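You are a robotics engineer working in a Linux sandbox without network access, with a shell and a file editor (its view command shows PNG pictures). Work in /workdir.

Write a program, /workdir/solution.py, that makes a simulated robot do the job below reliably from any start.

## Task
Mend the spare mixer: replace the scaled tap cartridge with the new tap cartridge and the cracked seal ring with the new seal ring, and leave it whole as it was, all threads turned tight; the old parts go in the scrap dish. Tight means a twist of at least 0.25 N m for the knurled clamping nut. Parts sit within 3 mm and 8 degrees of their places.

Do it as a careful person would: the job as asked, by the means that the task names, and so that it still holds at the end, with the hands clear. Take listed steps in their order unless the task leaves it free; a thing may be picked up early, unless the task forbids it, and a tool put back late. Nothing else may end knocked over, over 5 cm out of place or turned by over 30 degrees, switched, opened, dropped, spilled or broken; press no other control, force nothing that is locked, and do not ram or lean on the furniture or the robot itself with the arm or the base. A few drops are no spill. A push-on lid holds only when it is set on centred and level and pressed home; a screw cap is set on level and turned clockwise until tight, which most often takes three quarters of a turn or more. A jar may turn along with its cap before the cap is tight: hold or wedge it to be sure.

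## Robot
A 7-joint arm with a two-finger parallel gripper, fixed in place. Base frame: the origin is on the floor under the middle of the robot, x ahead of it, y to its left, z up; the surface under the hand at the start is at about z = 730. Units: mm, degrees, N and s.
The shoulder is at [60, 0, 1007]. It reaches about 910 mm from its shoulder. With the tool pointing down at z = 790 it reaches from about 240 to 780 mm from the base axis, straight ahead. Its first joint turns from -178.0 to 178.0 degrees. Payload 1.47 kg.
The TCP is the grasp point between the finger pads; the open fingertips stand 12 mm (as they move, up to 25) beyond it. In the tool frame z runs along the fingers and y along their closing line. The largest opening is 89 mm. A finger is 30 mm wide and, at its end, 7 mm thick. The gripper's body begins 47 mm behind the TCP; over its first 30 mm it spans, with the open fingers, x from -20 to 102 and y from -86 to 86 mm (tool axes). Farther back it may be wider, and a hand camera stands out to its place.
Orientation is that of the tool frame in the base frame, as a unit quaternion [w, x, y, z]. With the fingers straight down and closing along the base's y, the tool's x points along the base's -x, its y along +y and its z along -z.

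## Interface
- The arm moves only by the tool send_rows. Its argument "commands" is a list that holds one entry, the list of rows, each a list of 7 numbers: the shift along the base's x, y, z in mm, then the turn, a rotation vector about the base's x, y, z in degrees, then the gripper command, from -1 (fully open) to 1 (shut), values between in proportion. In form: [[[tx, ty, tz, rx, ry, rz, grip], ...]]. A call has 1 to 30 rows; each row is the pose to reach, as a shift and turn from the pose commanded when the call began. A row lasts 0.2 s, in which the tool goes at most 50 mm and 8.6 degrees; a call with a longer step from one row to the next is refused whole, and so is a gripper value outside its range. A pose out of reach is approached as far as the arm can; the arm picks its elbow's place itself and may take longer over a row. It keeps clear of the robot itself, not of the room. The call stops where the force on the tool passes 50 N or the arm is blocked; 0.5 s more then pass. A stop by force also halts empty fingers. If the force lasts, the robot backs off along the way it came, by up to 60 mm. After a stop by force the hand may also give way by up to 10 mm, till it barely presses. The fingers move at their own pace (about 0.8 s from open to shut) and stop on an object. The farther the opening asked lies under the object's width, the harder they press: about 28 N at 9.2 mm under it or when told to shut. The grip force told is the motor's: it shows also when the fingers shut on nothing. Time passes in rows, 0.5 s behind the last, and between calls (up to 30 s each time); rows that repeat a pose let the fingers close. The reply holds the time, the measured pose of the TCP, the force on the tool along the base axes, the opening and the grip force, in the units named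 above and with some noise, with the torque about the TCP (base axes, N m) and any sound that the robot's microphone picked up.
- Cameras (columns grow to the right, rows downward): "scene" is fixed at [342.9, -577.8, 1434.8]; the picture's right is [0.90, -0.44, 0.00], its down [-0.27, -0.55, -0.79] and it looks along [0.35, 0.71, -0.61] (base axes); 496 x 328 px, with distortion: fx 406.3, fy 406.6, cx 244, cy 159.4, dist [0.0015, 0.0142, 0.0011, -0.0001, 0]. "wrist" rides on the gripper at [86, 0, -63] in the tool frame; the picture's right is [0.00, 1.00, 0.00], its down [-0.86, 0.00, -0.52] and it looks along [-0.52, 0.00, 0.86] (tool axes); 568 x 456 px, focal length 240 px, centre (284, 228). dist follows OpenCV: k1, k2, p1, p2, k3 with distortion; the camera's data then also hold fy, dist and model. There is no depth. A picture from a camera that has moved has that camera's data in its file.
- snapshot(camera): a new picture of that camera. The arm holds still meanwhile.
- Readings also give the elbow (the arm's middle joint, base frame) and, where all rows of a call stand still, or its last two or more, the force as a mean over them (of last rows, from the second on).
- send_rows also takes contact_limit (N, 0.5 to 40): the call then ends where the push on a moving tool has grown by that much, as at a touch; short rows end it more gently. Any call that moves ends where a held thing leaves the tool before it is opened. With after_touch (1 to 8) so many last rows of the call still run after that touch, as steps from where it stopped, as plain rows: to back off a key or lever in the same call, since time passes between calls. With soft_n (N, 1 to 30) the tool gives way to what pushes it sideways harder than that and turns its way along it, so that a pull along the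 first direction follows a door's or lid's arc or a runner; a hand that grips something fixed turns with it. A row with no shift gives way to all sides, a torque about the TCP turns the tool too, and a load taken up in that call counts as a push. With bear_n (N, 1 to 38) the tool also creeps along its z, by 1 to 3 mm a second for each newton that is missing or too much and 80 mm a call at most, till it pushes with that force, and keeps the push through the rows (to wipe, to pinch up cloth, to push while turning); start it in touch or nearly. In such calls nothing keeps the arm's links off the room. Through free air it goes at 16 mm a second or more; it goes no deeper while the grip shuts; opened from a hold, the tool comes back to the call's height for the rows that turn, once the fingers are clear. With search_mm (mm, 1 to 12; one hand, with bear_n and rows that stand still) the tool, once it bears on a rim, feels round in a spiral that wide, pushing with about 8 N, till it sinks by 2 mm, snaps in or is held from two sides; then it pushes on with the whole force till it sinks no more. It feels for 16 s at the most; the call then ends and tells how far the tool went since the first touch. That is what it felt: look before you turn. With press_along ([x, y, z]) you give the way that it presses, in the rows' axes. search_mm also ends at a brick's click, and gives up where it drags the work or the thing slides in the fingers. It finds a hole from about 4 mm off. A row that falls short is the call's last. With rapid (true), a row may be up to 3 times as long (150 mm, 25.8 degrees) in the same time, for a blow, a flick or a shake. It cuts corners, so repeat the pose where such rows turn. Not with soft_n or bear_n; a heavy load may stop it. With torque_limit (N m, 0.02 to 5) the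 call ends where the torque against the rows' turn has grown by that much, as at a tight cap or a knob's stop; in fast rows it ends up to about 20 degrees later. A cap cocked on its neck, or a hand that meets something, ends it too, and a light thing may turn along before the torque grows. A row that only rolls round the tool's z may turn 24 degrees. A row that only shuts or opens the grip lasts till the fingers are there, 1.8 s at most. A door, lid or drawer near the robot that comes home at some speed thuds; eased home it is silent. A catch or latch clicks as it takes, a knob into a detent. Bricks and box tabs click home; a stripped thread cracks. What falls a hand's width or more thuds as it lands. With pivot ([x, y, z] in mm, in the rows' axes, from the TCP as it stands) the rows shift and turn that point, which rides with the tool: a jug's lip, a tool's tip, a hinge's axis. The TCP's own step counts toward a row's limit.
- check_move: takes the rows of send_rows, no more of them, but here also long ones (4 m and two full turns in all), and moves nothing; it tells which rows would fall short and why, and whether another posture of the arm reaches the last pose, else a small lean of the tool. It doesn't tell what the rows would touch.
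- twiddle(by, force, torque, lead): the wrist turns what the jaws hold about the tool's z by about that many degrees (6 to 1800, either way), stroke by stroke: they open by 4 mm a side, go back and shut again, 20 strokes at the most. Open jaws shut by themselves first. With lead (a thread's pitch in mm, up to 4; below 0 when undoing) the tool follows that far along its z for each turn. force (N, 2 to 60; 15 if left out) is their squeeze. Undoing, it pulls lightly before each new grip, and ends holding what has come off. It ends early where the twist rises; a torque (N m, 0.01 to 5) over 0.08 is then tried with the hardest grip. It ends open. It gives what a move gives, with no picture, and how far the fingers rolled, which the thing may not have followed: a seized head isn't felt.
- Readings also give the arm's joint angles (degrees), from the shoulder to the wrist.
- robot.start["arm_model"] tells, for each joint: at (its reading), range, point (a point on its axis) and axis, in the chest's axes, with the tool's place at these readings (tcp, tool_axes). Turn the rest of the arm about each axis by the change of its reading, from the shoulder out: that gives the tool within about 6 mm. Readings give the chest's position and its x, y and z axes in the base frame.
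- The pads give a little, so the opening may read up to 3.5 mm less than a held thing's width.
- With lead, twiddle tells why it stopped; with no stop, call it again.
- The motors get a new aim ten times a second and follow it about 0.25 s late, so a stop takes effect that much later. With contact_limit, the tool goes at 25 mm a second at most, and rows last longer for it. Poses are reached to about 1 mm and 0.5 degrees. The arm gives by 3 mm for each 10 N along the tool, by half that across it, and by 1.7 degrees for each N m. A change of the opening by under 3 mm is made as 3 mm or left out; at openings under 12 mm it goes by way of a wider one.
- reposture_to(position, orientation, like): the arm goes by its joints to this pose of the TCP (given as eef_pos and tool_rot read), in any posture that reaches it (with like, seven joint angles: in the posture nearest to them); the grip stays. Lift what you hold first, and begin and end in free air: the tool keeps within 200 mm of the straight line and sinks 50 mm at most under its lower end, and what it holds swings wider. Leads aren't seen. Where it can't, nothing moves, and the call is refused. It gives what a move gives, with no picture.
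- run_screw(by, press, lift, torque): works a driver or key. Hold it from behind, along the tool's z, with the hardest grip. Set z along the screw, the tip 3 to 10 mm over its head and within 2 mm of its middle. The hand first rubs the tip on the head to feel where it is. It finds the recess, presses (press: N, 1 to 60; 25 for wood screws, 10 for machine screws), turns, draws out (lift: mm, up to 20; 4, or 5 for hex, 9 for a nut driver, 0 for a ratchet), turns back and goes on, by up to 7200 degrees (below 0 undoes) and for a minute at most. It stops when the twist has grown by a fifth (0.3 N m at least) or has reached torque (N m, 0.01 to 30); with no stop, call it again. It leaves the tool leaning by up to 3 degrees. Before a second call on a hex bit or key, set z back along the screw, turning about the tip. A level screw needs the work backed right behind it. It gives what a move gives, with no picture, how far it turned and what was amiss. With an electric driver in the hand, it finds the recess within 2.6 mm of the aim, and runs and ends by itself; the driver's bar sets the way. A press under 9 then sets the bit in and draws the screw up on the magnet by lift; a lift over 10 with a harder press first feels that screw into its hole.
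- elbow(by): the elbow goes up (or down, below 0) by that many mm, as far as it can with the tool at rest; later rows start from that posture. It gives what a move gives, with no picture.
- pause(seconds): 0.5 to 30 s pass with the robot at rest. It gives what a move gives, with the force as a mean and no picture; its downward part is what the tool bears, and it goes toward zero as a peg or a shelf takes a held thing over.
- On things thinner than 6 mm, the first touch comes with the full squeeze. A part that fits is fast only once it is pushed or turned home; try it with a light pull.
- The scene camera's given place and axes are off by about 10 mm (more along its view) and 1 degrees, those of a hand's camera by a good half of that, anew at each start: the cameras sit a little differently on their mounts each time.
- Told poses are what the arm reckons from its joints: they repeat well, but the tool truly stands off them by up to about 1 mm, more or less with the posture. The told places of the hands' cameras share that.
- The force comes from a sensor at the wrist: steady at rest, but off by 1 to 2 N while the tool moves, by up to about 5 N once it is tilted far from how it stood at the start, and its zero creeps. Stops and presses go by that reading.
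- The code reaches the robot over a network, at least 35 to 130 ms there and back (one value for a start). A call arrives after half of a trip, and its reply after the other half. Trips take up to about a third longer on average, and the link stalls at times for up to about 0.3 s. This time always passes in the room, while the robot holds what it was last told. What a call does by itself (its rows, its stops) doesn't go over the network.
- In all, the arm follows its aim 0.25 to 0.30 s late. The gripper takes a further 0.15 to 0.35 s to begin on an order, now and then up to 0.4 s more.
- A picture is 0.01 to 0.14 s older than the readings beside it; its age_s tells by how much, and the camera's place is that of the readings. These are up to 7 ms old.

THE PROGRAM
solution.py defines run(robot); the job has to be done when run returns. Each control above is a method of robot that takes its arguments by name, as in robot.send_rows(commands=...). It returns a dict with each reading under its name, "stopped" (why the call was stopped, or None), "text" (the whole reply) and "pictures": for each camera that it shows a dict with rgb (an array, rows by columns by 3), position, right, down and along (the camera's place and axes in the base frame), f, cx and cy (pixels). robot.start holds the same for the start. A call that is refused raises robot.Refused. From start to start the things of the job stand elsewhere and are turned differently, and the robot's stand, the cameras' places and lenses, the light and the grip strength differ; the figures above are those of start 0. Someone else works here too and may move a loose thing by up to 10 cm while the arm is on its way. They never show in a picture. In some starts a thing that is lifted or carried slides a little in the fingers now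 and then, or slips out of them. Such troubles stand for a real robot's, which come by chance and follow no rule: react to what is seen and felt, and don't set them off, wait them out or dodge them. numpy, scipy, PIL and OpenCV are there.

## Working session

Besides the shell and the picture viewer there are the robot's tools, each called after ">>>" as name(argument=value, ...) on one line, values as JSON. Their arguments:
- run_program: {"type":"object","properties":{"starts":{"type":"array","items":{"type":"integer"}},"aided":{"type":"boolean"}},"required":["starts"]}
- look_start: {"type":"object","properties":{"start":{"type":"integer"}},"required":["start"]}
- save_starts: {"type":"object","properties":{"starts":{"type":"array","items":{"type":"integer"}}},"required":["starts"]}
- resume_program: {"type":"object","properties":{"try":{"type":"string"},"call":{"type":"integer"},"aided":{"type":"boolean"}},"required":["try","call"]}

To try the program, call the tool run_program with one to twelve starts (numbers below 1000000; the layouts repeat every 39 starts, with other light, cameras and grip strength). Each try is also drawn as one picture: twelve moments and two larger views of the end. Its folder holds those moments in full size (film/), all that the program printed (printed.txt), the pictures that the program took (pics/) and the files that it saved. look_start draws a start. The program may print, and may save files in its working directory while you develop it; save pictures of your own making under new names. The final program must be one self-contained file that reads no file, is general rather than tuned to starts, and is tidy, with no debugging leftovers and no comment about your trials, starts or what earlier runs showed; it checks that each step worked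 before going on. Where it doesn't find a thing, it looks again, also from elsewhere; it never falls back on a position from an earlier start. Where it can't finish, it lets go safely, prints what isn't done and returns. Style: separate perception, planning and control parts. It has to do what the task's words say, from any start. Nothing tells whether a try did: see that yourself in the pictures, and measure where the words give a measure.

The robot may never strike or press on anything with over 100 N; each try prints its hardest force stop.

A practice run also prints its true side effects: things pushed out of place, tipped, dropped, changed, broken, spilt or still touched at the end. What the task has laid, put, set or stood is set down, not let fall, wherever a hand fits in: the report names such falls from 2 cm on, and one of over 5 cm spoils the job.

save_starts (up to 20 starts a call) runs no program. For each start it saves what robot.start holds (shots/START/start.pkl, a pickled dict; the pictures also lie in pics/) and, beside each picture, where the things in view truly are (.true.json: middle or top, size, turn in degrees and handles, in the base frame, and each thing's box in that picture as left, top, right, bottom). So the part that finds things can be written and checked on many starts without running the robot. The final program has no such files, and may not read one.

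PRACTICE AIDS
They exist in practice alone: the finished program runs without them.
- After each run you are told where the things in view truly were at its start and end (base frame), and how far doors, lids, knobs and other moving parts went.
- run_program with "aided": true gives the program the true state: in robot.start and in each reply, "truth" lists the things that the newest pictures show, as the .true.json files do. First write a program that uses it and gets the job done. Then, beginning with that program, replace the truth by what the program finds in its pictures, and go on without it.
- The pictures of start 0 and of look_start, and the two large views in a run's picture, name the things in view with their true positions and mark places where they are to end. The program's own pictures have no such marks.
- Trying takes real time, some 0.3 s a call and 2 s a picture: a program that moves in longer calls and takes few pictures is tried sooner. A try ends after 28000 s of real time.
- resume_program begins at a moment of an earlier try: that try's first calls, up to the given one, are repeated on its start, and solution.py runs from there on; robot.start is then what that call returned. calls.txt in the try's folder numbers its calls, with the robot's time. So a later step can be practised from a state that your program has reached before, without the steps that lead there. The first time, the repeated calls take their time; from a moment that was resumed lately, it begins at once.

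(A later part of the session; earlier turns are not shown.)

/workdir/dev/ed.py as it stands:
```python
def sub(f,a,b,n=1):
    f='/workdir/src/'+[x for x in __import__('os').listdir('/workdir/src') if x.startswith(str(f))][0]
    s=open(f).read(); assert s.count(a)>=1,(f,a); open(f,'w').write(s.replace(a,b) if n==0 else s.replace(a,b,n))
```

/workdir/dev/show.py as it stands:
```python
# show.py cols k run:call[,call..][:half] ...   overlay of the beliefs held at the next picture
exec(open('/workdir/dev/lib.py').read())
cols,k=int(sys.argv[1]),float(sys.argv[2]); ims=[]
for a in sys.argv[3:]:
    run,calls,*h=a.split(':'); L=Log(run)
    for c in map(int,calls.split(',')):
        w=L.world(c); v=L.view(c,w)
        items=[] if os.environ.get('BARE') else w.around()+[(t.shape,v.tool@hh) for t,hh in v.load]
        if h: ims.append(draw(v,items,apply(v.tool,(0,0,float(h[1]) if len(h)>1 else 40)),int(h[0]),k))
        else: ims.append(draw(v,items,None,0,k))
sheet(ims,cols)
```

```bash
cd /workdir && cat runs/035_start5/trace.txt | cut -c1-200 | awk '$1>=139 && $1<=172';  echo; cat runs/035_start8/trace.txt | cut -c1-200 | awk '$1>=118 && $1<=262'
```

```text
 139    ring on cracked ring [137, 139] 0.44 [ 702.4 -299.9  737.9] yaw 0 tilt 0 | err [ 0.4  0.1 -0.1] truth yaw 127 tilt 0
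 139  fit_cartridge
 139   find_rib new cartridge
 142     locate new cartridge [142] 0.38/0.37 [743. 159. 764.] yaw -41 tilt 0 | err [ 1.  1. -0.] truth yaw -40 tilt 0 0.6s
 142    rib 0.04 at 154
 144     locate new cartridge [144] 0.45 [742.2 158.3 764. ] yaw -40 tilt 0 | err [ 0.2  0.3 -0. ] truth yaw -40 tilt 0 0.3s
 144    rib 0.61 at -43
 144    rib [742.1 158.4 764. ] yaw -43 tilt 0 | err [ 0.1  0.4 -0. ] truth yaw -40 tilt 0
 144   take new cartridge
 144    transfer w 34.7 lean 0 roll -34 0.1s
 148     locate new cartridge [148] 0.40/0.40 [742.9 159.3 764. ] yaw -40 tilt 0 | err [ 0.9  1.3 -0. ] truth yaw -40 tilt 0 0.7s
 148    grasp new cartridge
 150     held w 34.6 [743.8 160.  783.2] lean 0 j7 -33/-34
 151   bring_over
 153    hold kept 0.33 [714.4  57.9 898.2] yaw -90 tilt 0 | err [1.4 0.9 0.2] truth yaw -86 tilt 0
 153   lower_onto
 154      * send_rows {'contact_limit': 4} [715.9  58.2 882.9] F [0.6 0.4 0.2] w 34.6 j7 2 stopped in row 28: touch
 155      * send_rows {'bear_n': 8, 'search_mm': 4, 'press_along': [0, 0, -1]} [717.5  58.7 881.8] F [-0.5  0.2  0.5] w 34.6 j7 2 the tool went since the first touch: [1.3, 0.5, -1.0] | stopped in row
 156      * send_rows {'contact_limit': 4} [717.5  58.7 881.8] F [-0.3  0.1  0.3] w 34.6 j7 2 stopped in row 3: touch
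 157      * send_rows {'bear_n': 8, 'search_mm': 4, 'press_along': [0, 0, -1]} [716.2  57.9 882.2] F [10.   2.3  5.3] w 34.6 j7 1 the tool went since the first touch: [-1.2, -0.7, 0.4]
 158      * send_rows {'contact_limit': 4} [716.1  57.9 882.3] F [0.6 0.1 0.2] w 34.6 j7 1 stopped in row 4: touch
 159      * send_rows {'bear_n': 8, 'search_mm': 4, 'press_along': [0, 0, -1]} [714.7  58.1 882.4] F [ 0.1 -0.1  0.9] w 34.6 j7 -0 the tool went since the first touch: [-1.5, 0.2, 0.5] | stopped in ro
 159    lowered False [-0.7 -0.3  7.2]
 160   TROUBLE Trouble the new cartridge does not go in at [715.   58.2 917.3] w 34.6
 160  fit_cartridge
 160   bring_over
 163    hold kept 0.29 [714.3  57.8 898.3] yaw -90 tilt 0 | err [ 0.3  0.8 -0.7] truth yaw -86 tilt 3
 163   lower_onto
 164      * send_rows {'contact_limit': 4} [715.5  58.4 899.7] F [ 1.1  0.6 -0.3] w 34.6 j7 3 stopped in row 16: touch
 165      * send_rows {'bear_n': 8, 'search_mm': 4, 'press_along': [0, 0, -1]} [716.8  59.2 881.2] F [ 0.5 -0.6  7. ] w 34.6 j7 -0 the tool went since the first touch: [0.1, 0.6, -0.5]
 166      * send_rows {'contact_limit': 4} [716.8  59.1 881.2] F [ 2.2 -0.5  0.5] w 34.6 j7 -0 stopped in row 4: touch
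 167      * send_rows {'bear_n': 8, 'search_mm': 4, 'press_along': [0, 0, -1]} [716.2  58.3 881.3] F [1.1 0.1 0.6] w 34.6 j7 -0 the tool went since the first touch: [-0.5, -0.6, 0.2] | stopped in row 
 168      * send_rows {'contact_limit': 4} [716.2  58.3 881.3] F [0.8 0.3 0.4] w 34.6 j7 -0 stopped in row 4: touch
 169      * send_rows {'bear_n': 8, 'search_mm': 4, 'press_along': [0, 0, -1]} [716.8  59.  880.4] F [-0.4 -0.2  0.6] w 34.6 j7 -1 the tool went since the first touch: [0.5, 0.5, -0.8] | stopped in ro
 169    lowered False [1.4 0.6 5.2]
 170   TROUBLE Trouble the new cartridge does not go in at [717.3  59.2 917.6] w 34.6
 170  fit_cartridge
 170   bring_over
 172    hold kept 0.22 [714.5  58.5 897.8] yaw -90 tilt 0 | err [ 0.5  0.5 -1.2] truth yaw -84 tilt 5
 172   lower_onto

 118    locate scaled cartridge [118] 0.31/0.31 [ 541.9 -174.3  768. ] yaw -95 tilt 0 | err [-0.1 -0.3  0. ] truth yaw -95 tilt 0 0.8s
 118  scrap_old_parts
 118   find_hooked cracked ring scaled cartridge
 122    ring on cracked ring [120, 122] 0.32 [ 544.9 -174.4  764.7] yaw 0 tilt 33 | err [-1.1 -0.4  0.7] truth yaw -96 tilt 35
 122   level_ring cracked ring scaled cartridge
 122    grasp cracked ring
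 126     held w 47.6 [ 555.5 -175.1  780.7] lean 33 j7 -14/-12
 130     * send_rows {'contact_limit': 3} [ 542.9 -174.7  794.4] F [-0.7  0.5  0.2] w 47.6 j7 -20 stopped in row 4: touch
 132   find_hooked cracked ring scaled cartridge
 136    ring on cracked ring [134, 136] 0.31 [ 542.6 -173.6  764.8] yaw 60 tilt 33 | err [-0.4  1.4 -0.2] truth yaw -93 tilt 23
 136   level_ring cracked ring scaled cartridge
 136    grasp cracked ring
 141     TROUBLE Trouble the fingers did not get hold of the cracked ring at [ 548.7 -162.8  808. ] w 61.6
 141  scrap_old_parts
 141   find_hooked cracked ring scaled cartridge
 145    ring on cracked ring [143, 145] 0.29 [ 543.9 -177.1  764.8] yaw -60 tilt 33 | err [-1.1  0.9 -1.2] truth yaw -99 tilt 25
 145   level_ring cracked ring scaled cartridge
 145    grasp cracked ring
 148     held w 47.2 [ 549.1 -186.5  781.9] lean 33 j7 22/25
 152     * send_rows {'contact_limit': 3} [ 543.3 -174.4  779.3] F [-0.6  0.2  0.5] w 47.2 j7 33 stopped in row 14: touch
 154   find_hooked cracked ring scaled cartridge
 158    ring on cracked ring [156, 158] 0.27 [ 544.  -172.7  764.8] yaw 60 tilt 33 | err [0.  2.3 3.8] truth yaw -104 tilt 25 BADEST
 158   level_ring cracked ring scaled cartridge
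 158    grasp cracked ring
 162     held w 47.6 [ 546.7 -167.7  783.5] lean 16 j7 107/122
 166     * send_rows {'contact_limit': 3} [ 539.9 -179.1  764.8] F [0.1 0.2 0.9] w 47.6 j7 65 stopped in row 23: touch
 168   find_hooked cracked ring scaled cartridge
 172    ring on cracked ring [170, 172] 0.38 [ 543.5 -173.8  737.9] yaw 0 tilt 0 | err [-0.5  0.2 -0.1] truth yaw -106 tilt 0
 172  fit_cartridge
 172   find_rib new cartridge
 175     locate new cartridge [175] -0.00/0.46 [724.9 381.  764. ] yaw -28 tilt 0 | err [-0.1 -1.  -0. ] truth yaw -27 tilt 0 0.8s
 175    rib 0.18 at 65
 177     locate new cartridge [177] 0.47 [724.2 381.5 764. ] yaw -27 tilt 0 | err [-0.8 -0.5 -0. ] truth yaw -27 tilt 0 0.3s
 177    rib 1.15 at -30
 177    rib [724.2 381.5 764. ] yaw -30 tilt 0 | err [-0.8 -0.5 -0. ] truth yaw -27 tilt 0
 177   take new cartridge
 177    transfer None 0.0s
 177   take new cartridge
 177    transfer w 34.7 lean 15 roll 0 0.2s
 180     locate new cartridge [180] 0.41 [724.7 382.2 764. ] yaw -29 tilt 0 | err [-0.3  0.2 -0. ] truth yaw -27 tilt 0 0.3s
 180    grasp new cartridge
 183     held w 34.4 [721.2 380.7 768.7] lean 15 j7 3/-1
 184   put
 186    hold kept 0.28 [663.5 256.6 843.7] yaw -30 tilt 0 | err [-0.5 -0.4 -0.3] truth yaw -28 tilt 0
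 190      * send_rows {'contact_limit': 3} [661.8 255.8 768.8] F [-0.8  0.   0.9] w 34.4 j7 -3 stopped in row 11: touch
 193    locate new cartridge [193] 0.41 [664.8 256.9 764. ] yaw -28 tilt 0 | err [-0.2 -0.1  0. ] truth yaw -28 tilt 0 0.3s
 193   find_rib new cartridge
 195     locate new cartridge [195] 0.39/0.39 [664.8 257.1 764. ] yaw -28 tilt 0 | err [-0.2  0.1 -0. ] truth yaw -28 tilt 0 0.8s
 195    rib 0.05 at 167
 197     locate new cartridge [197] 0.51 [664.6 256.7 764. ] yaw -28 tilt 0 | err [-0.4 -0.3 -0. ] truth yaw -28 tilt 0 0.3s
 197    rib 0.81 at -28
 197    rib [664.6 256.7 764. ] yaw -28 tilt 0 | err [-0.4 -0.3 -0. ] truth yaw -28 tilt 0
 197   take new cartridge
 197    transfer w 34.7 lean 0 roll 6 0.1s
 199     locate new cartridge [199] 0.38/0.38 [665.2 256.6 764. ] yaw -29 tilt 0 | err [ 0.2 -0.4 -0. ] truth yaw -28 tilt 0 0.8s
 199    grasp new cartridge
 201     held w 34.8 [666.  258.2 783.9] lean 0 j7 9/6
 202   bring_over
 204    hold kept 0.29 [614.2 107.6 897.7] yaw -90 tilt 0 | err [ 0.2 -0.4 -0.3] truth yaw -90 tilt 0
 204   lower_onto
 206    lowered True [ 0.6  0.2 -0.1]
 208  fit_ring
 208   take new ring
 208    transfer w 5.6 lean 18 roll -4 0.1s
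 211     locate new ring [211] 0.47 [411.1 170.9 734. ] yaw 1 tilt 0 | err [-0.9 -0.1  0. ] truth yaw 35 tilt 0 0.1s
 211    grasp new ring
 214     held w 5.6 [423.9 153.6 758.8] lean 18 j7 -3/-4
 215   bring_over
 218    hold kept 0.27 [621.9 107.6 909.9] yaw -90 tilt 0 | err [-0.1 -1.4 -1.1] truth yaw 91 tilt 3
 218   lower_onto
 220    lowered True [ 0.3 -0.  -1. ]
 222   find_hooked new ring new cartridge
 226    ring on new ring [224, 226] 0.27 [617.  110.7 852.8] yaw 45 tilt 33 | err [-1.   2.7 -1.2] truth yaw 89 tilt 30 BADEST
 226   level_ring new ring new cartridge
 226    grasp new ring
 230     held w 46.4 [622.1 113.  872.3] lean 16 j7 -26/-28
 232      * send_rows {} [620.5 114.8 874.4] F [0.7 1.2 0.9] w 37.2 j7 -26 stopped in row 1: the held thing left the tool
 232    TROUBLE Lost the part slipped out of the fingers at [620.5 114.8 874.4] w 37.2
 232  recover
 234    locate new ring [234] 0.17 none 0.2s
 236    locate new ring [236] 0.11 none 0.2s
 241    locate new ring [238, 241] 0.11 none 0.5s
 245    locate new ring [243, 245] 0.07 none 0.5s
 248       * elbow {'by': 200} [629.  -38.9 906.6] F [-0.6  0.7 -0.2] w 36.0 j7 -87 out of reach, approached as far as the arm can: row 1
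 251    locate new ring [247, 251] 0.14 none 0.5s
 252       * elbow {'by': 200} [ 613.6 -147.8  906.9] F [-0.9  0.7  0. ] w 35.6 j7 70 out of reach, approached as far as the arm can: row 1
 256    locate new ring [254, 256] 0.18 none 0.5s
 257       * elbow {'by': 200} [600.4 360.9 906.8] F [-0.7  0.6 -0.3] w 35.2 j7 -64 out of reach, approached as far as the arm can: row 1
 261    locate new ring [259, 261] 0.06 none 0.6s
```

```bash
cd /workdir && cat runs/035_start9/trace.txt | cut -c1-200 | awk '$1>=134 && $1<=215 || $1>275'; BARE=1 python3 dev/show.py 3 1 035_start3:0,2,4
```

```text
 134    ring on cracked ring [132, 134] 0.48 [632.1 -84.  738. ] yaw 0 tilt 0 | err [ 0.1  0.  -0. ] truth yaw -175 tilt 0
 134  fit_cartridge
 134   find_rib new cartridge
 136     locate new cartridge [136] 0.59 [772.1 412.  764. ] yaw -3 tilt 0 | err [ 0.1 -0.  -0. ] truth yaw -4 tilt 0 0.3s
 136    rib 0.30 at -78
 137     locate new cartridge [137] 0.60 [772.2 412.  764. ] yaw -3 tilt 0 | err [ 0.2  0.  -0. ] truth yaw -4 tilt 0 0.3s
 137    rib 0.30 at -78
 138     locate new cartridge [138] 0.60 [772.1 412.  764. ] yaw -3 tilt 0 | err [ 0.1  0.  -0. ] truth yaw -4 tilt 0 0.3s
 138    rib 0.32 at -78
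 138    rib [771.1 412.7 764. ] yaw -78 tilt 0 | err [-0.9  0.7 -0. ] truth yaw -4 tilt 0
 138   take new cartridge
 138    transfer None 0.0s
 138   take new cartridge
 138    transfer w 34.7 lean 30 roll 6 0.5s
 141     locate new cartridge [141] 0.42 [771.3 413.3 764. ] yaw -95 tilt 0 | err [-0.7  1.3 -0. ] truth yaw -4 tilt 0 0.2s
 141    grasp new cartridge
 144     held w 36.8 [764.8 411.6 767.1] lean 30 j7 32/35
 145   put
 147    hold kept 0.44 [538.8 408.3 844.1] yaw -120 tilt 0 | err [-1.2  0.3  0.1] truth yaw -29 tilt 0
 150      * send_rows {'contact_limit': 3} [533.  409.8 767.1] F [-0.2 -0.5  0.4] w 36.8 j7 88 stopped in row 12: touch
 153    locate new cartridge [153] 0.42 [539.7 409.  764. ] yaw -119 tilt 0 | err [-0.3  1.  -0. ] truth yaw -29 tilt 0 0.2s
 153   find_rib new cartridge
 155     locate new cartridge [155] 0.48 [540.2 408.8 764. ] yaw -117 tilt 0 | err [ 0.2  0.8 -0. ] truth yaw -29 tilt 0 0.3s
 155    rib 0.03 at 75
 158     locate new cartridge [158] 0.42 [539.4 409.6 764. ] yaw -118 tilt 0 | err [-0.6  1.6 -0. ] truth yaw -29 tilt 0 0.3s
 158    rib 0.05 at -112
 161     locate new cartridge [161] 0.51 [539.8 408.7 764. ] yaw -118 tilt 0 | err [-0.2  0.7 -0. ] truth yaw -29 tilt 0 0.3s
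 161    rib 0.21 at -31
 162     locate new cartridge [162] 0.51 [539.8 408.6 764. ] yaw -119 tilt 0 | err [-0.2  0.6 -0. ] truth yaw -29 tilt 0 0.3s
 162    rib 0.22 at -32
 164     locate new cartridge [164] 0.49 [539.8 408.8 764. ] yaw -119 tilt 0 | err [-0.2  0.8 -0. ] truth yaw -29 tilt 0 0.3s
 164    rib 0.29 at -41
 165     locate new cartridge [165] 0.48 [539.8 408.9 764. ] yaw -118 tilt 0 | err [-0.2  0.9 -0. ] truth yaw -29 tilt 0 0.3s
 165    rib 0.29 at -40
 166     locate new cartridge [166] 0.49 [539.8 408.7 764. ] yaw -119 tilt 0 | err [-0.2  0.7 -0. ] truth yaw -29 tilt 0 0.3s
 166    rib 0.28 at -41
 167     locate new cartridge [167] 0.49 [539.8 408.8 764. ] yaw -119 tilt 0 | err [-0.2  0.8 -0. ] truth yaw -29 tilt 0 0.3s
 167    rib 0.29 at -41
 167    TROUBLE Trouble the new cartridge's rib does not show at [539.1 419.2 833. ] w 53.5
 167  fit_cartridge
 167   find_rib new cartridge
 168     locate new cartridge [168] 0.50 [539.8 408.8 764. ] yaw -118 tilt 0 | err [-0.2  0.8 -0. ] truth yaw -29 tilt 0 0.3s
 168    rib 0.29 at -40
 170     locate new cartridge [170] 0.52 [539.6 408.9 764. ] yaw -119 tilt 0 | err [-0.4  0.9 -0. ] truth yaw -29 tilt 0 0.3s
 170    rib 0.71 at -29
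 170    rib [540.2 407.5 764. ] yaw -29 tilt 0 | err [ 0.2 -0.5 -0. ] truth yaw -29 tilt 0
 170   take new cartridge
 170    transfer w 34.7 lean 0 roll -5 0.0s
 172     locate new cartridge [172] 0.43 [540.5 408.2 764. ] yaw -31 tilt 0 | err [ 0.5  0.2 -0. ] truth yaw -29 tilt 0 0.3s
 172    grasp new cartridge
 174     held w 34.6 [540.9 409.5 783.4] lean 0 j7 -3/-5
 175   bring_over
 177    hold SLID [4.3 0.  4.6] 0.41 [664.3 157.9 892.9] yaw -92 tilt 6 | err [ 0.3 -0.1 -2.1] truth yaw -93 tilt 0
 178   lower_onto
 179      * send_rows {'contact_limit': 4} [667.9 157.1 902.7] F [ 0.  -0.1  0.3] w 34.3 j7 24 stopped in row 17: touch
 180      * send_rows {'bear_n': 8, 'search_mm': 4, 'press_along': [0, 0, -1]} [669.8 157.2 892.6] F [-0.5  0.2  0.5] w 34.3 j7 25 the tool went since the first touch: [1.5, 0.4, -9.9] | stopped in ro
 181      * send_rows {'contact_limit': 4} [669.8 157.3 892.5] F [-0.5  0.3  0.2] w 34.3 j7 25 stopped in row 4: touch
 182      * send_rows {'bear_n': 8, 'search_mm': 4, 'press_along': [0, 0, -1]} [666.8 156.8 878.5] F [-0.3  0.6  0.2] w 34.3 j7 24 the tool went since the first touch: [-2.8, -0.5, -13.7] | stopped in
 183    lowered True [-0.4 -0.2 -1.6]
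 185  fit_ring
 185   take new ring
 185    transfer w 5.6 lean 18 roll -1 0.1s
 188     locate new ring [188] 0.53 [647.4 351.  734. ] yaw -0 tilt 0 | err [0.4 0.  0. ] truth yaw 38 tilt 0 0.1s
 188    grasp new ring
 191     held w 5.6 [656.9 332.7 759. ] lean 18 j7 1/-1
 192   bring_over
 194    hold kept 0.41 [664.6 150.1 910.1] yaw 180 tilt 0 | err [-0.4  0.1 -0.9] truth yaw 4 tilt 2
 194   lower_onto
 196    lowered True [ 0.6 -0.1 -1.3]
 198   find_hooked new ring new cartridge
 202    ring on new ring [200, 202] 0.35 [665.8 154.2 852.8] yaw -75 tilt 33 | err [-0.2  0.2 -4.2] truth yaw 8 tilt 30 BADEST
 202   level_ring new ring new cartridge
 202    grasp new ring
 207     held w 47.6 [668.6 143.8 868.7] lean 33 j7 61/64
 210   lower_onto
 211      * send_rows {'contact_limit': 4} [665.2 157.3 865.1] F [0. 0. 1.] w 46.9 j7 82 stopped in row 17: touch
 212      * send_rows {'bear_n': 5, 'search_mm': 2.5, 'press_along': [0, 0, -1]} [665.2 155.  851.3] F [ 0.4 -0.3  1. ] w 46.9 j7 81 the tool went since the first touch: [0.0, -2.5, -14.1] | stopped i
 213    lowered True [ 0.4 -2.7 -3.7]
 215  fit_nut
 215   take clamping nut
 215    transfer w 47 lean 0 roll 1 0.1s
 276     locate handle [276] 0.41 [494.5 123.8 743. ] yaw -121 tilt 0 | err [-1.5  0.8 -0. ] truth yaw -120 tilt 0 0.3s
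 276    grasp handle
 279     held w 43.0 [515.  157.7 756.6] lean 0 j7 -11/-10
 280   bring_over
 281       * send_rows {} [514.6 157.3 869.1] F [-0.2  0.1  0.6] w 32.9 j7 -10 stopped in row 5: the held thing left the tool
 281     TROUBLE Lost the part slipped out of the fingers at [514.6 157.3 869.1] w 32.9
 281  recover
 283    locate handle [283] 0.51 [479.  153.8 743. ] yaw -138 tilt 0 | err [-1.   0.8 -0. ] truth yaw -136 tilt 0 2.2s
 283  press_on handle
 283   take handle
 283    transfer w 44 lean 0 roll -5 0.0s
 286     locate handle [286] 0.43 [479.  153.2 743. ] yaw -137 tilt 0 | err [-1.   0.2 -0. ] truth yaw -136 tilt 0 0.3s
 286    grasp handle
 289     held w 43.8 [507.4 180.  756.4] lean 0 j7 -4/-5
 290   bring_over
 292    hold kept 0.36 [664.3 117.9 918.6] yaw -90 tilt 0 | err [-0.7 -0.1 -0.4] truth yaw -89 tilt 0
 292   lower_onto
 293      * send_rows {'contact_limit': 4} [665.  157.8 903.5] F [0.  0.  0.4] w 43.8 j7 -58 stopped in row 23: touch
 293    lowered True [0.3 0.3 1.1]
 294     * send_rows {'contact_limit': 28} [665.  158.7 894.6] F [-10.9  -2.3  24.4] w 43.8 j7 -58 heard: snap
 297  check_work
 301  cpu 53 s, mem 239 MBTraceback (most recent call last):
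  File "/workdir/dev/show.py", line 7, in <module>
    w=L.world(c); v=L.view(c,w)
  File "<string>", line 13, in world
KeyError: 4
```

```bash
cd /workdir && ls -la dev/ runs | head -120; for f in dev/e*.py; do [ $f = dev/ed.py ] || { echo "--- $f"; head -c 700 $f; }; done | head -220
```

```text
dev/:
total 256
drwxr-xr-x  2 agent agent  4096 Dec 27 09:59 .
drwxr-xr-x 10 agent agent  4096 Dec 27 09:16 ..
-rw-r--r--  1 agent agent  4446 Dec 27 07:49 base.py
-rw-r--r--  1 agent agent  2391 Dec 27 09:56 bench.py
-rwxr-xr-x  1 agent agent   141 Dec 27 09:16 build.sh
-rw-r--r--  1 agent agent  5943 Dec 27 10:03 debug.py
-rw-r--r--  1 agent agent   886 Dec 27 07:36 e1.py
-rw-r--r--  1 agent agent   513 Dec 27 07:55 e10.py
-rw-r--r--  1 agent agent   471 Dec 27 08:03 e11.py
-rw-r--r--  1 agent agent   934 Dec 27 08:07 e12.py
-rw-r--r--  1 agent agent   928 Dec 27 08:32 e13.py
-rw-r--r--  1 agent agent   845 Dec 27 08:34 e14.py
-rw-r--r--  1 agent agent  1306 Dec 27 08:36 e15.py
-rw-r--r--  1 agent agent   822 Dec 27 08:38 e16.py
-rw-r--r--  1 agent agent  1239 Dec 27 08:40 e17.py
-rw-r--r--  1 agent agent  1059 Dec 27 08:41 e18.py
-rw-r--r--  1 agent agent  1103 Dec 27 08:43 e19.py
-rw-r--r--  1 agent agent   585 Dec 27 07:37 e2.py
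-rw-r--r--  1 agent agent   672 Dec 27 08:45 e20.py
-rw-r--r--  1 agent agent   972 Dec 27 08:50 e21.py
-rw-r--r--  1 agent agent   619 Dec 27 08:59 e22.py
-rw-r--r--  1 agent agent  1347 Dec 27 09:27 e23.py
-rw-r--r--  1 agent agent  1106 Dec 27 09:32 e24.py
-rw-r--r--  1 agent agent   896 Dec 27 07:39 e3.py
-rw-r--r--  1 agent agent   377 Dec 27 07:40 e4.py
-rw-r--r--  1 agent agent   842 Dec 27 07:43 e5.py
-rw-r--r--  1 agent agent   758 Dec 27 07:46 e6.py
-rw-r--r--  1 agent agent   778 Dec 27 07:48 e7.py
-rw-r--r--  1 agent agent  1530 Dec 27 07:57 e8.py
-rw-r--r--  1 agent agent   220 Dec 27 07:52 e9.py
-rw-r--r--  1 agent agent   237 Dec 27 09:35 ed.py
-rw-r--r--  1 agent agent   918 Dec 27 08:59 lay.py
-rw-r--r--  1 agent agent 43116 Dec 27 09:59 layouts.pkl
-rw-r--r--  1 agent agent  3474 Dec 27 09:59 lib.py
-rw-r--r--  1 agent agent   558 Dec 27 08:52 meas.py
-rw-r--r--  1 agent agent   808 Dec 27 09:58 mklay.py
-rw-r--r--  1 agent agent   807 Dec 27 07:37 mt.py
-rw-r--r--  1 agent agent  4072 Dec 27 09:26 oldlib.py
-rw-r--r--  1 agent agent  1543 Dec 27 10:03 plan.py
-rw-r--r--  1 agent agent   598 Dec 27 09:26 show.py
-rwxr-xr-x  1 agent agent   477 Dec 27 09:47 sum.sh
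-rw-r--r--  1 agent agent   667 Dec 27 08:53 t1.py
-rw-r--r--  1 agent agent   630 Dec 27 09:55 t10.py
-rw-r--r--  1 agent agent  2403 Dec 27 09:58 t11.py
-rw-r--r--  1 agent agent   995 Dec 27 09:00 t2.py
-rw-r--r--  1 agent agent  1287 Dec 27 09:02 t3.py
-rw-r--r--  1 agent agent  1806 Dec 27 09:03 t4.py
-rw-r--r--  1 agent agent  1710 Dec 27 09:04 t5.py
-rw-r--r--  1 agent agent  1090 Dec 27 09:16 t6.py
-rw-r--r--  1 agent agent  1350 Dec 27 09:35 t7.py
-rw-r--r--  1 agent agent   310 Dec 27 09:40 t8.py
-rw-r--r--  1 agent agent   303 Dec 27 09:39 t9.py

runs:
total 216
drwxr-xr-x 54 agent agent 4096 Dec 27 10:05 .
drwxr-xr-x 10 agent agent 4096 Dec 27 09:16 ..
drwxr-xr-x  3 agent agent 4096 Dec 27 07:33 002_start1
drwxr-xr-x  4 agent agent 4096 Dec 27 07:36 004_start0
drwxr-xr-x  4 agent agent 4096 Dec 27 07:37 005_start0
drwxr-xr-x  4 agent agent 4096 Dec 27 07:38 006_start0
drwxr-xr-x  4 agent agent 4096 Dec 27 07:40 007_start0
drwxr-xr-x  4 agent agent 4096 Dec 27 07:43 008_start0
drwxr-xr-x  4 agent agent 4096 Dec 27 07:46 009_start0
drwxr-xr-x  4 agent agent 4096 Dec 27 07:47 010_start0
drwxr-xr-x  4 agent agent 4096 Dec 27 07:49 011_start1
drwxr-xr-x  4 agent agent 4096 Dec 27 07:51 012_start1
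drwxr-xr-x  4 agent agent 4096 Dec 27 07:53 013_start1
drwxr-xr-x  4 agent agent 4096 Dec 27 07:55 014_start1
drwxr-xr-x  4 agent agent 4096 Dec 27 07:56 015_start1
drwxr-xr-x  4 agent agent 4096 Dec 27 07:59 016_start1
drwxr-xr-x  4 agent agent 4096 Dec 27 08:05 017_start1
drwxr-xr-x  4 agent agent 4096 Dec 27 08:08 018_start1
drwxr-xr-x  4 agent agent 4096 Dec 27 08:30 019_start1
drwxr-xr-x  4 agent agent 4096 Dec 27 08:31 020_start1
drwxr-xr-x  4 agent agent 4096 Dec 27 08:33 021_start1
drwxr-xr-x  4 agent agent 4096 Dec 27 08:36 022_start1
drwxr-xr-x  4 agent agent 4096 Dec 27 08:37 023_start1
drwxr-xr-x  4 agent agent 4096 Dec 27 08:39 024_start1
drwxr-xr-x  4 agent agent 4096 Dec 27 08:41 025_start1
drwxr-xr-x  4 agent agent 4096 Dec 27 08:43 026_start1
drwxr-xr-x  4 agent agent 4096 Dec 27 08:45 027_start1
drwxr-xr-x  4 agent agent 4096 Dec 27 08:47 028_start1
drwxr-xr-x  4 agent agent 4096 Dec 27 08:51 029_start13
drwxr-xr-x  4 agent agent 4096 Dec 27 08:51 029_start24
drwxr-xr-x  4 agent agent 4096 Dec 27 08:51 029_start36
drwxr-xr-x  4 agent agent 4096 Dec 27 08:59 030_start0
drwxr-xr-x  4 agent agent 4096 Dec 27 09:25 031_start1
drwxr-xr-x  4 agent agent 4096 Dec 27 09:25 031_start13
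drwxr-xr-x  4 agent agent 4096 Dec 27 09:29 032_start1
drwxr-xr-x  4 agent agent 4096 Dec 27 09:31 032_start13
drwxr-xr-x  4 agent agent 4096 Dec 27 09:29 032_start24
drwxr-xr-x  4 agent agent 4096 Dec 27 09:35 033_start0
drwxr-xr-x  4 agent agent 4096 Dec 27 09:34 033_start1
drwxr-xr-x  4 agent agent 4096 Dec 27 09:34 033_start24
drwxr-xr-x  4 agent agent 4096 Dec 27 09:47 034_start0
drwxr-xr-x  4 agent agent 4096 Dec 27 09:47 034_start2
drwxr-xr-x  4 agent agent 4096 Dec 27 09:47 034_start3
drwxr-xr-x  4 agent agent 4096 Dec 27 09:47 034_start4
drwxr-xr-x  4 agent agent 4096 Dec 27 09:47 034_start5
drwxr-xr-x  4 agent agent 4096 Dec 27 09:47 034_start6
drwxr-xr-x  4 agent agent 4096 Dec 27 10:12 035_start0
drwxr-xr-x  4 agent agent 4096 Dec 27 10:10 035_start10
drwxr-xr-x  4 agent agent 4096 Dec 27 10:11 035_start3
drwxr-xr-x  4 agent agent 4096 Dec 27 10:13 035_start5
drwxr-xr-x  4 agent agent 4096 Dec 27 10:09 035_start6
drwxr-xr-x  4 agent agent 4096 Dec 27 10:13 035_start7
drwxr-xr-x  4 agent agent 4096 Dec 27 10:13 035_start8
drwxr-xr-x  4 agent agent 4096 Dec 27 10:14 035_start9
--- dev/e1.py
def run(robot):
    a=A(robot)
    print(robot.start.keys())
    T=a.truth
    m=np.array(T['dome cover']['centre']); c=np.array(T['new tap cartridge']['centre']); g=np.array(T['new seal ring']['centre'])
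    a.look([900,0,860],330,0,50); print(a.last['text'], a.last['pictures'].keys()); a.snap('card0')
    a.look([900,60,920],210,0,45); a.snap('card1')
    a.look([900,-80,920],210,0,45); a.snap('card2')
    a.go(a.p+[-100,0,50])
    a.look(m,200,0,31.1); a.snap('m0')
    a.look(m-[0,0,30],220,0,65); a.snap('m1')
    a.go(a.p+[0,0,100])
    a.look(m,230,0,0); a.snap('m2')
    a.go([*(c[:2]),950],DOWN)
    a.look(c,160,0,31.1); a.snap('c0')
    a.look(c,180,0,60); a.snap('c1')
    a.look(c,18--- dev/e10.py
def run(robot):
    a=A(robot); T=a.truth
    x,y=T['new seal ring']['centre'][:2]
    a.rep([x,y,950],-90,-90)
    for i,w in enumerate([44,41,38,34,28,20,0]):
        x,y=a.truth['new seal ring']['centre'][:2]
        a.width(60); a.go([x,y,755])
        a.width(w,3,tag=f'w{w}'); a.snap(f'k{i+1:02d}')
        a.go([x,y,775],step=5,tag='up'); a.snap(f'l{i+1:02d}'); a.tr('new seal')
        if a.truth['new seal ring']['centre'][2]>740: a.go([x,y,756],step=5)
        a.width(60); a.go([x,y,780]); a.snap('z')
--- dev/e11.py
def run(robot):
    a=A(robot); T=a.truth
    mx,my=615,7.6
    R=rz(-90)@DOWN
    a.width(60); a.go([mx,my,858],R); a.width(0,tag='grip'); a.snap('k00')
    a.go([mx,my,868],step=3,tag='up')
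    for i in range(14):
        r=a.go(a.cp+[0,0,1.5],step=.75,tag='pull'); a.snap(f'k{i+1:02d}'); a.tr('crack')
        if r['stopped'] or a.w<40: break
    a.width(0,tag='grip'); a.snap('k20'); a.tr('crack')
    a.go([mx,my,940],step=15,tag='up'); a.snap('k21'); a.tr('crack')
--- dev/e12.py
def run(robot):
    a=A(robot); a.snap('z','scene'); T=a.truth
    mx,my=615,7.6
    R=rz(-90)@DOWN
    cx,cy=714,239; cyaw=-175
    # rib direction = yaw-90; tool yaw such that rib faces away from camera
    ty=cyaw-90
    a.go([cx,cy,965]); a.roll(ty+90); a.width(60); a.go([cx,cy,830]); a.snap('k00'); a.go([cx,cy,784],tag='dn'); a.width(0,tag='grip'); a.snap('k01')
    a.go([cx,cy,980],step=20); a.go([mx,my,980],rz(-180)@DOWN); a.go([mx,my,908],tag='pre'); a.snap('k02'); a.tr('new tap')
    a.touch(-40,6,step=1.5); a.snap('k03'); a.tr('new tap')
    a.width(55); a.go([mx,my,965]); a.snap('k04'); a.tr('new tap')
    x,y=506,96
    a.go([x,y,965],R); a.width(60); a.go([x,y,756]); a.width(0,t--- dev/e13.py
def run(robot):
    a=A(robot); a.snap('z','scene'); T=a.truth
    mx,my=615,7.6
    R=rz(-90)@DOWN
    a.width(0); a.go([mx+17,my,882],R,tag='pre'); a.touch(-16,2,step=0.6,tag='rim'); a.go([mx+17,my,885])
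    a.width(18); a.go([mx+17.5,my,885],R,tag='pre'); a.snap('k00')
    a.touch(-24.5,5,step=2); a.snap('k01'); a.tr('crack')
    for i in range(8):
        a.go(a.cp+[-0.7,0,0],tag='side',hold=2)
        if a.F[0]>2.5: break
    a.snap('k02'); a.tr('crack')
    for i in range(7):
        r=a.go(a.cp+[0,0,2],step=1,tag='up'); a.snap(f'k{i+3:02d}'); a.tr('crack')
        if r['stopped']: break
    rows=[[1.5*(i+1),0,0,0,0,0,1-2*(18-3*(i+1))/89] for i in range(3)]
    a.rows(rows,tag='close')--- dev/e14.py
def run(robot):
    a=A(robot); a.snap('z','scene'); T=a.truth
    mx,my=615,7.6
    R=rz(-180)@DOWN
    a.width(62); a.go([mx,my,930],R); a.go([mx,my,857]); a.width(0,tag='ring'); a.snap('k00'); a.tr('crack')
    a.go([mx,my,887],step=3,tag='up'); a.snap('k01'); a.tr('crack')
    a.go([mx+8,my,887],step=2,tag='shift'); a.snap('k02'); a.tr('crack')
    a.touch(-6,2,step=0.5); a.snap('k03'); a.tr('crack')
    a.width(58,tag='open'); a.snap('k04'); a.tr('crack','scaled')
    a.go([mx,my,930]); a.width(30); a.snap('k05'); a.go([mx,my,900]); a.width(0,tag='stem'); a.snap('k06'); a.tr('crack','scaled')
    a.go([mx,my,940],step=3,tag='up'); a.snap('k07'); a.tr('crack','scaled')
    a.go([mx,my,10--- dev/e15.py
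def run(robot):
    a=A(robot,1); a.snap('z','scene'); T=a.truth
    mx,my=615,7.6
    R=rz(-180)@DOWN
    x,y=500,-200
    a.go([x,y,1000],R); a.go([x,y,815]); a.touch(-14,3,step=1); a.snap('k00'); a.tr('crack','scaled')
    a.width(62); a.snap('k01'); a.tr('crack','scaled')
    c=np.array([x+4,y,759.5])
    a.go(c+[0,0,19]); a.width(0,tag='ring'); a.snap('k02'); a.tr('crack','scaled')
    def pose(c,th):
        Rr=ry(th)@R
        return c-Rr[:,2]*19,Rr
    for cc,th in (([x+4,y,762],0),([x+3,y,765],-14),([x+1,y,766],-28),([x,y,766],-30),([x,y,755],-30),([x,y,744],-30)):
        a.go(*pose(np.array(cc),th),step=3,astep=3,tag='lev'); a.snap(f'k1{-th}_{cc[2]}'); a.tr('crack','scaled')
    a--- dev/e16.py
def run(robot):
    a=A(robot,1); a.snap('z','scene'); T=a.truth
    mx,my=615,7.6
    a.rows([[0,0,0,0,0,0,1]]*3,'search',bear_n=8,search_mm=4); a.snap('k00'); a.tr('new tap')
    a.touch(-30,8,step=1.5); a.snap('k01'); a.tr('new tap')
    a.width(55); a.snap('k02'); a.tr('new tap')
    R=rz(-90)@DOWN
    a.go([*a.cp[:2],965]); x,y=506,96
    a.go([x,y,965],R); a.width(60); a.go([x,y,756]); a.width(0,tag='grip'); a.go([x,y,965],step=20); a.go([mx,my,965]); a.go([mx,my,916]); a.snap('k05'); a.tr('new seal')
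    a.go([mx,my,904],step=2,tag='stem'); a.snap('k06'); a.tr('new seal')
    a.width(44,tag='w44'); a.snap('k07'); a.tr('new seal')
    a.width(0,tag='w0'); a.snap('k08'); a.tr('new seal'--- dev/e17.py
def run(robot):
    a=A(robot,-0.2); a.snap('z','scene'); T=a.truth
    mx,my=614.5,7.6
    R=rz(-180)@DOWN
    a.go([*a.cp[:2],965]); x,y=506,96
    a.go([x,y+16,965],R); a.width(26); a.go([x,y+16,790]); a.snap('k00'); a.go([x,y+16,757.5],step=10); a.width(0,tag='grip'); a.snap('k01'); a.tr('new seal')
    a.go([x,y+16,965],step=20); a.snap('k02'); a.tr('new seal')
    a.go([mx,my+26.7,965]); a.go([mx,my+26.7,896]); a.snap('k03'); a.tr('new seal')
    a.touch(-12,2,step=0.6); a.snap('k04'); a.tr('new seal')
    a.width(14,tag='open'); a.snap('k05'); a.tr('new seal')
    a.go([mx,my+26.7,930]); a.width(62)
    R=rz(-90)@DOWN
    a.go([mx,my,930],R); a.snap('k06'); a.tr('new seal')
    def po--- dev/e18.py
def run(robot):
    a=A(robot,-0.39); a.snap('z','scene'); T=a.truth
    mx,my=614.5,7.6
    R=rz(-90)@DOWN
    def pose(c,th,d=20):
        Rr=rx(-th)@R
        return np.array(c)-Rr[:,2]*d,Rr
    c=[mx,my+8.3,863]
    a.go(*pose(c,6),tag='in'); a.width(0,tag='grip'); a.snap('k08'); a.tr('new seal')
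    for cc,th in (([mx,my+8,866],6),([mx,my,866],0),([mx,my,855],0)):
        a.go(*pose(cc,th),step=3,astep=4,tag='lev'); a.snap(f'k1{31-th}_{cc[2]}'); a.tr('new seal')
    a.touch(-22,3,step=0.8); a.snap('k20'); a.tr('new seal')
    if a.p[2]>860:
        a.rows([[0,0,0,0,0,0,1]]*3,'search',bear_n=5,search_mm=2.5); a.snap('k21'); a.tr('new seal')
    a.width(60); a.go([*a.cp[:2],965]); a.snap(--- dev/e19.py
def run(robot):
    a=A(robot,1); a.snap('z','scene'); T=a.truth
    mx,my=614.8,7.6
    R=rz(-90)@DOWN
    a.width(60); a.go([mx,my,873.5],R); a.go([mx,my,873.5],rz(-50)@DOWN); 
    for k in range(6):
        a.width(0,tag='grip'); 
        r=a.roll(-270,-1.5*270/360,tag='do',step=10,torque_limit=0.3); a.snap(f't{k}'); a.tr('nut'); print(r['wrist_torque'])
        if r['stopped']: break
        a.width(58); a.roll(270)
    r=robot.pause(seconds=0.5); print(r['text'])
    for k in range(3):
        r=a.roll(-8,0,tag='more',step=2,torque_limit=0.5); print(r['wrist_torque']); a.snap(f'u{k}'); a.tr('nut')
    a.width(62); a.go([mx,my,965]); a.roll(wrap(-90-yawof(a.R)) if a.last['joint angles'][--- dev/e2.py
def run(robot):
    a=A(robot)
    T=a.truth
    m=np.array(T['dome cover']['centre'])
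    R=rz(90)@DOWN
    a.go([520,-100,900],R)
    for w in [89,70,55,45,35,20,0]:
        a.go([520,-100,765],R); a.width(w)
        a.touch(-30,3,step=1)
        a.upd(robot.pause(seconds=0.5),'pause')
    a.go([520,-100,980],R,grip=-1)
    a.go([m[0],m[1],980],R); a.snap('h0')
    a.width(65)
    a.go([m[0],m[1],900],R); a.snap('h1')
    a.width(0); a.snap('h2')
    for i in range(8):
        a.rows([[0,0,1.5,0,0,0,1],[0,0,3,0,0,0,1]],'pull')
    a.go([m[0],m[1],980],R); a.snap('h3'); a.tr()
--- dev/e20.py
def run(robot):
    a=A(robot,1); a.snap('z','scene'); T=a.truth
    mx,my=615,7.5
    R=rz(-90)@DOWN
    a.width(70); a.go([mx,my,965],R); a.snap('h00')
    x,y=431,-60
    a.go([x,y,965],R); a.width(66); a.go([x,y,820]); a.snap('h0'); a.go([x,y,756]); a.width(0,tag='handle'); a.snap('h1'); a.tr('handle')
    a.go([x,y,965]); a.go([mx,my,965]); a.go([mx,my,925],rz(-95)@DOWN); a.snap('h2'); a.tr('handle')
    a.touch(-30,4,step=1); a.snap('h3'); a.tr('handle')
    for i in range(4):
        r=a.touch(-20,(8,16,24,32)[i],step=1); a.snap(f'h{4+i}'); a.tr('handle')
        if 'snap' in r['text']: break
    a.width(66); a.go([mx,my,980]); a.snap('h9'); a.tr('handle')
--- dev/e21.py
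def run(robot):
    a=A(robot); T=a.truth
    mx,my=T['dome cover']['centre'][:2]
    a.rep([mx-100,my,1080],-90,-90)
    k=0
    def view(t,d,yaw,pitch):
        nonlocal k
        a.look(t,d,yaw,pitch); a.snap(f'v{k:02d}'); k+=1
    M=[mx,my,820]
    view([mx-40,my-40,730],480,-50,25)
    view(M,260,-50,31); view(M,260,-90,31); view(M,260,-90,60); view(M,220,-90,10)
    view(M,260,-135,31); view(M,240,-180,20); view(M,260,-225,31); view(M,260,-270,31); view(M,260,-310,31)
    view([mx,my-60,820],280,-320,62); view([mx,my-60,820],280,-320,20)
    a.go([mx-100,my,1050]); a.go(None,rz(-220)@DOWN); a.go(None,rz(-90)@DOWN)
    c=T['new tap cartridge']['centre']; a.go([c[0]-40,c[1],1000]);
    f--- dev/e22.py
def run(robot):
    a=A(robot); c=robot.start['pictures']['scene']
    P=np.array(c['position']); r,d,al=[np.array(c[k]) for k in('right','down','along')]
    tcp=P+al*480+d*110
    R0=np.c_[r,-al,d]
    if np.linalg.det(R0)<0: R0[:,1]*=-1
    k=0
    for roll in (0,90,180):
        R=R0@rz(roll)
        q=Rot.from_matrix(R).as_quat()
        try:
            a.upd(robot.reposture_to(position=list(map(float,tcp)),orientation=[q[3],*q[:3]]),'rep'); a.sync()
        except Exception as e: print(e); continue
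        for w in ((89,50,10) if roll==90 else (50,)):
            a.width(w); a.snap(f'g{k}','scene'); k+=1
--- dev/e23.py
def run(robot):
    a=A(robot); a.snap('z','scene'); T=a.truth
```

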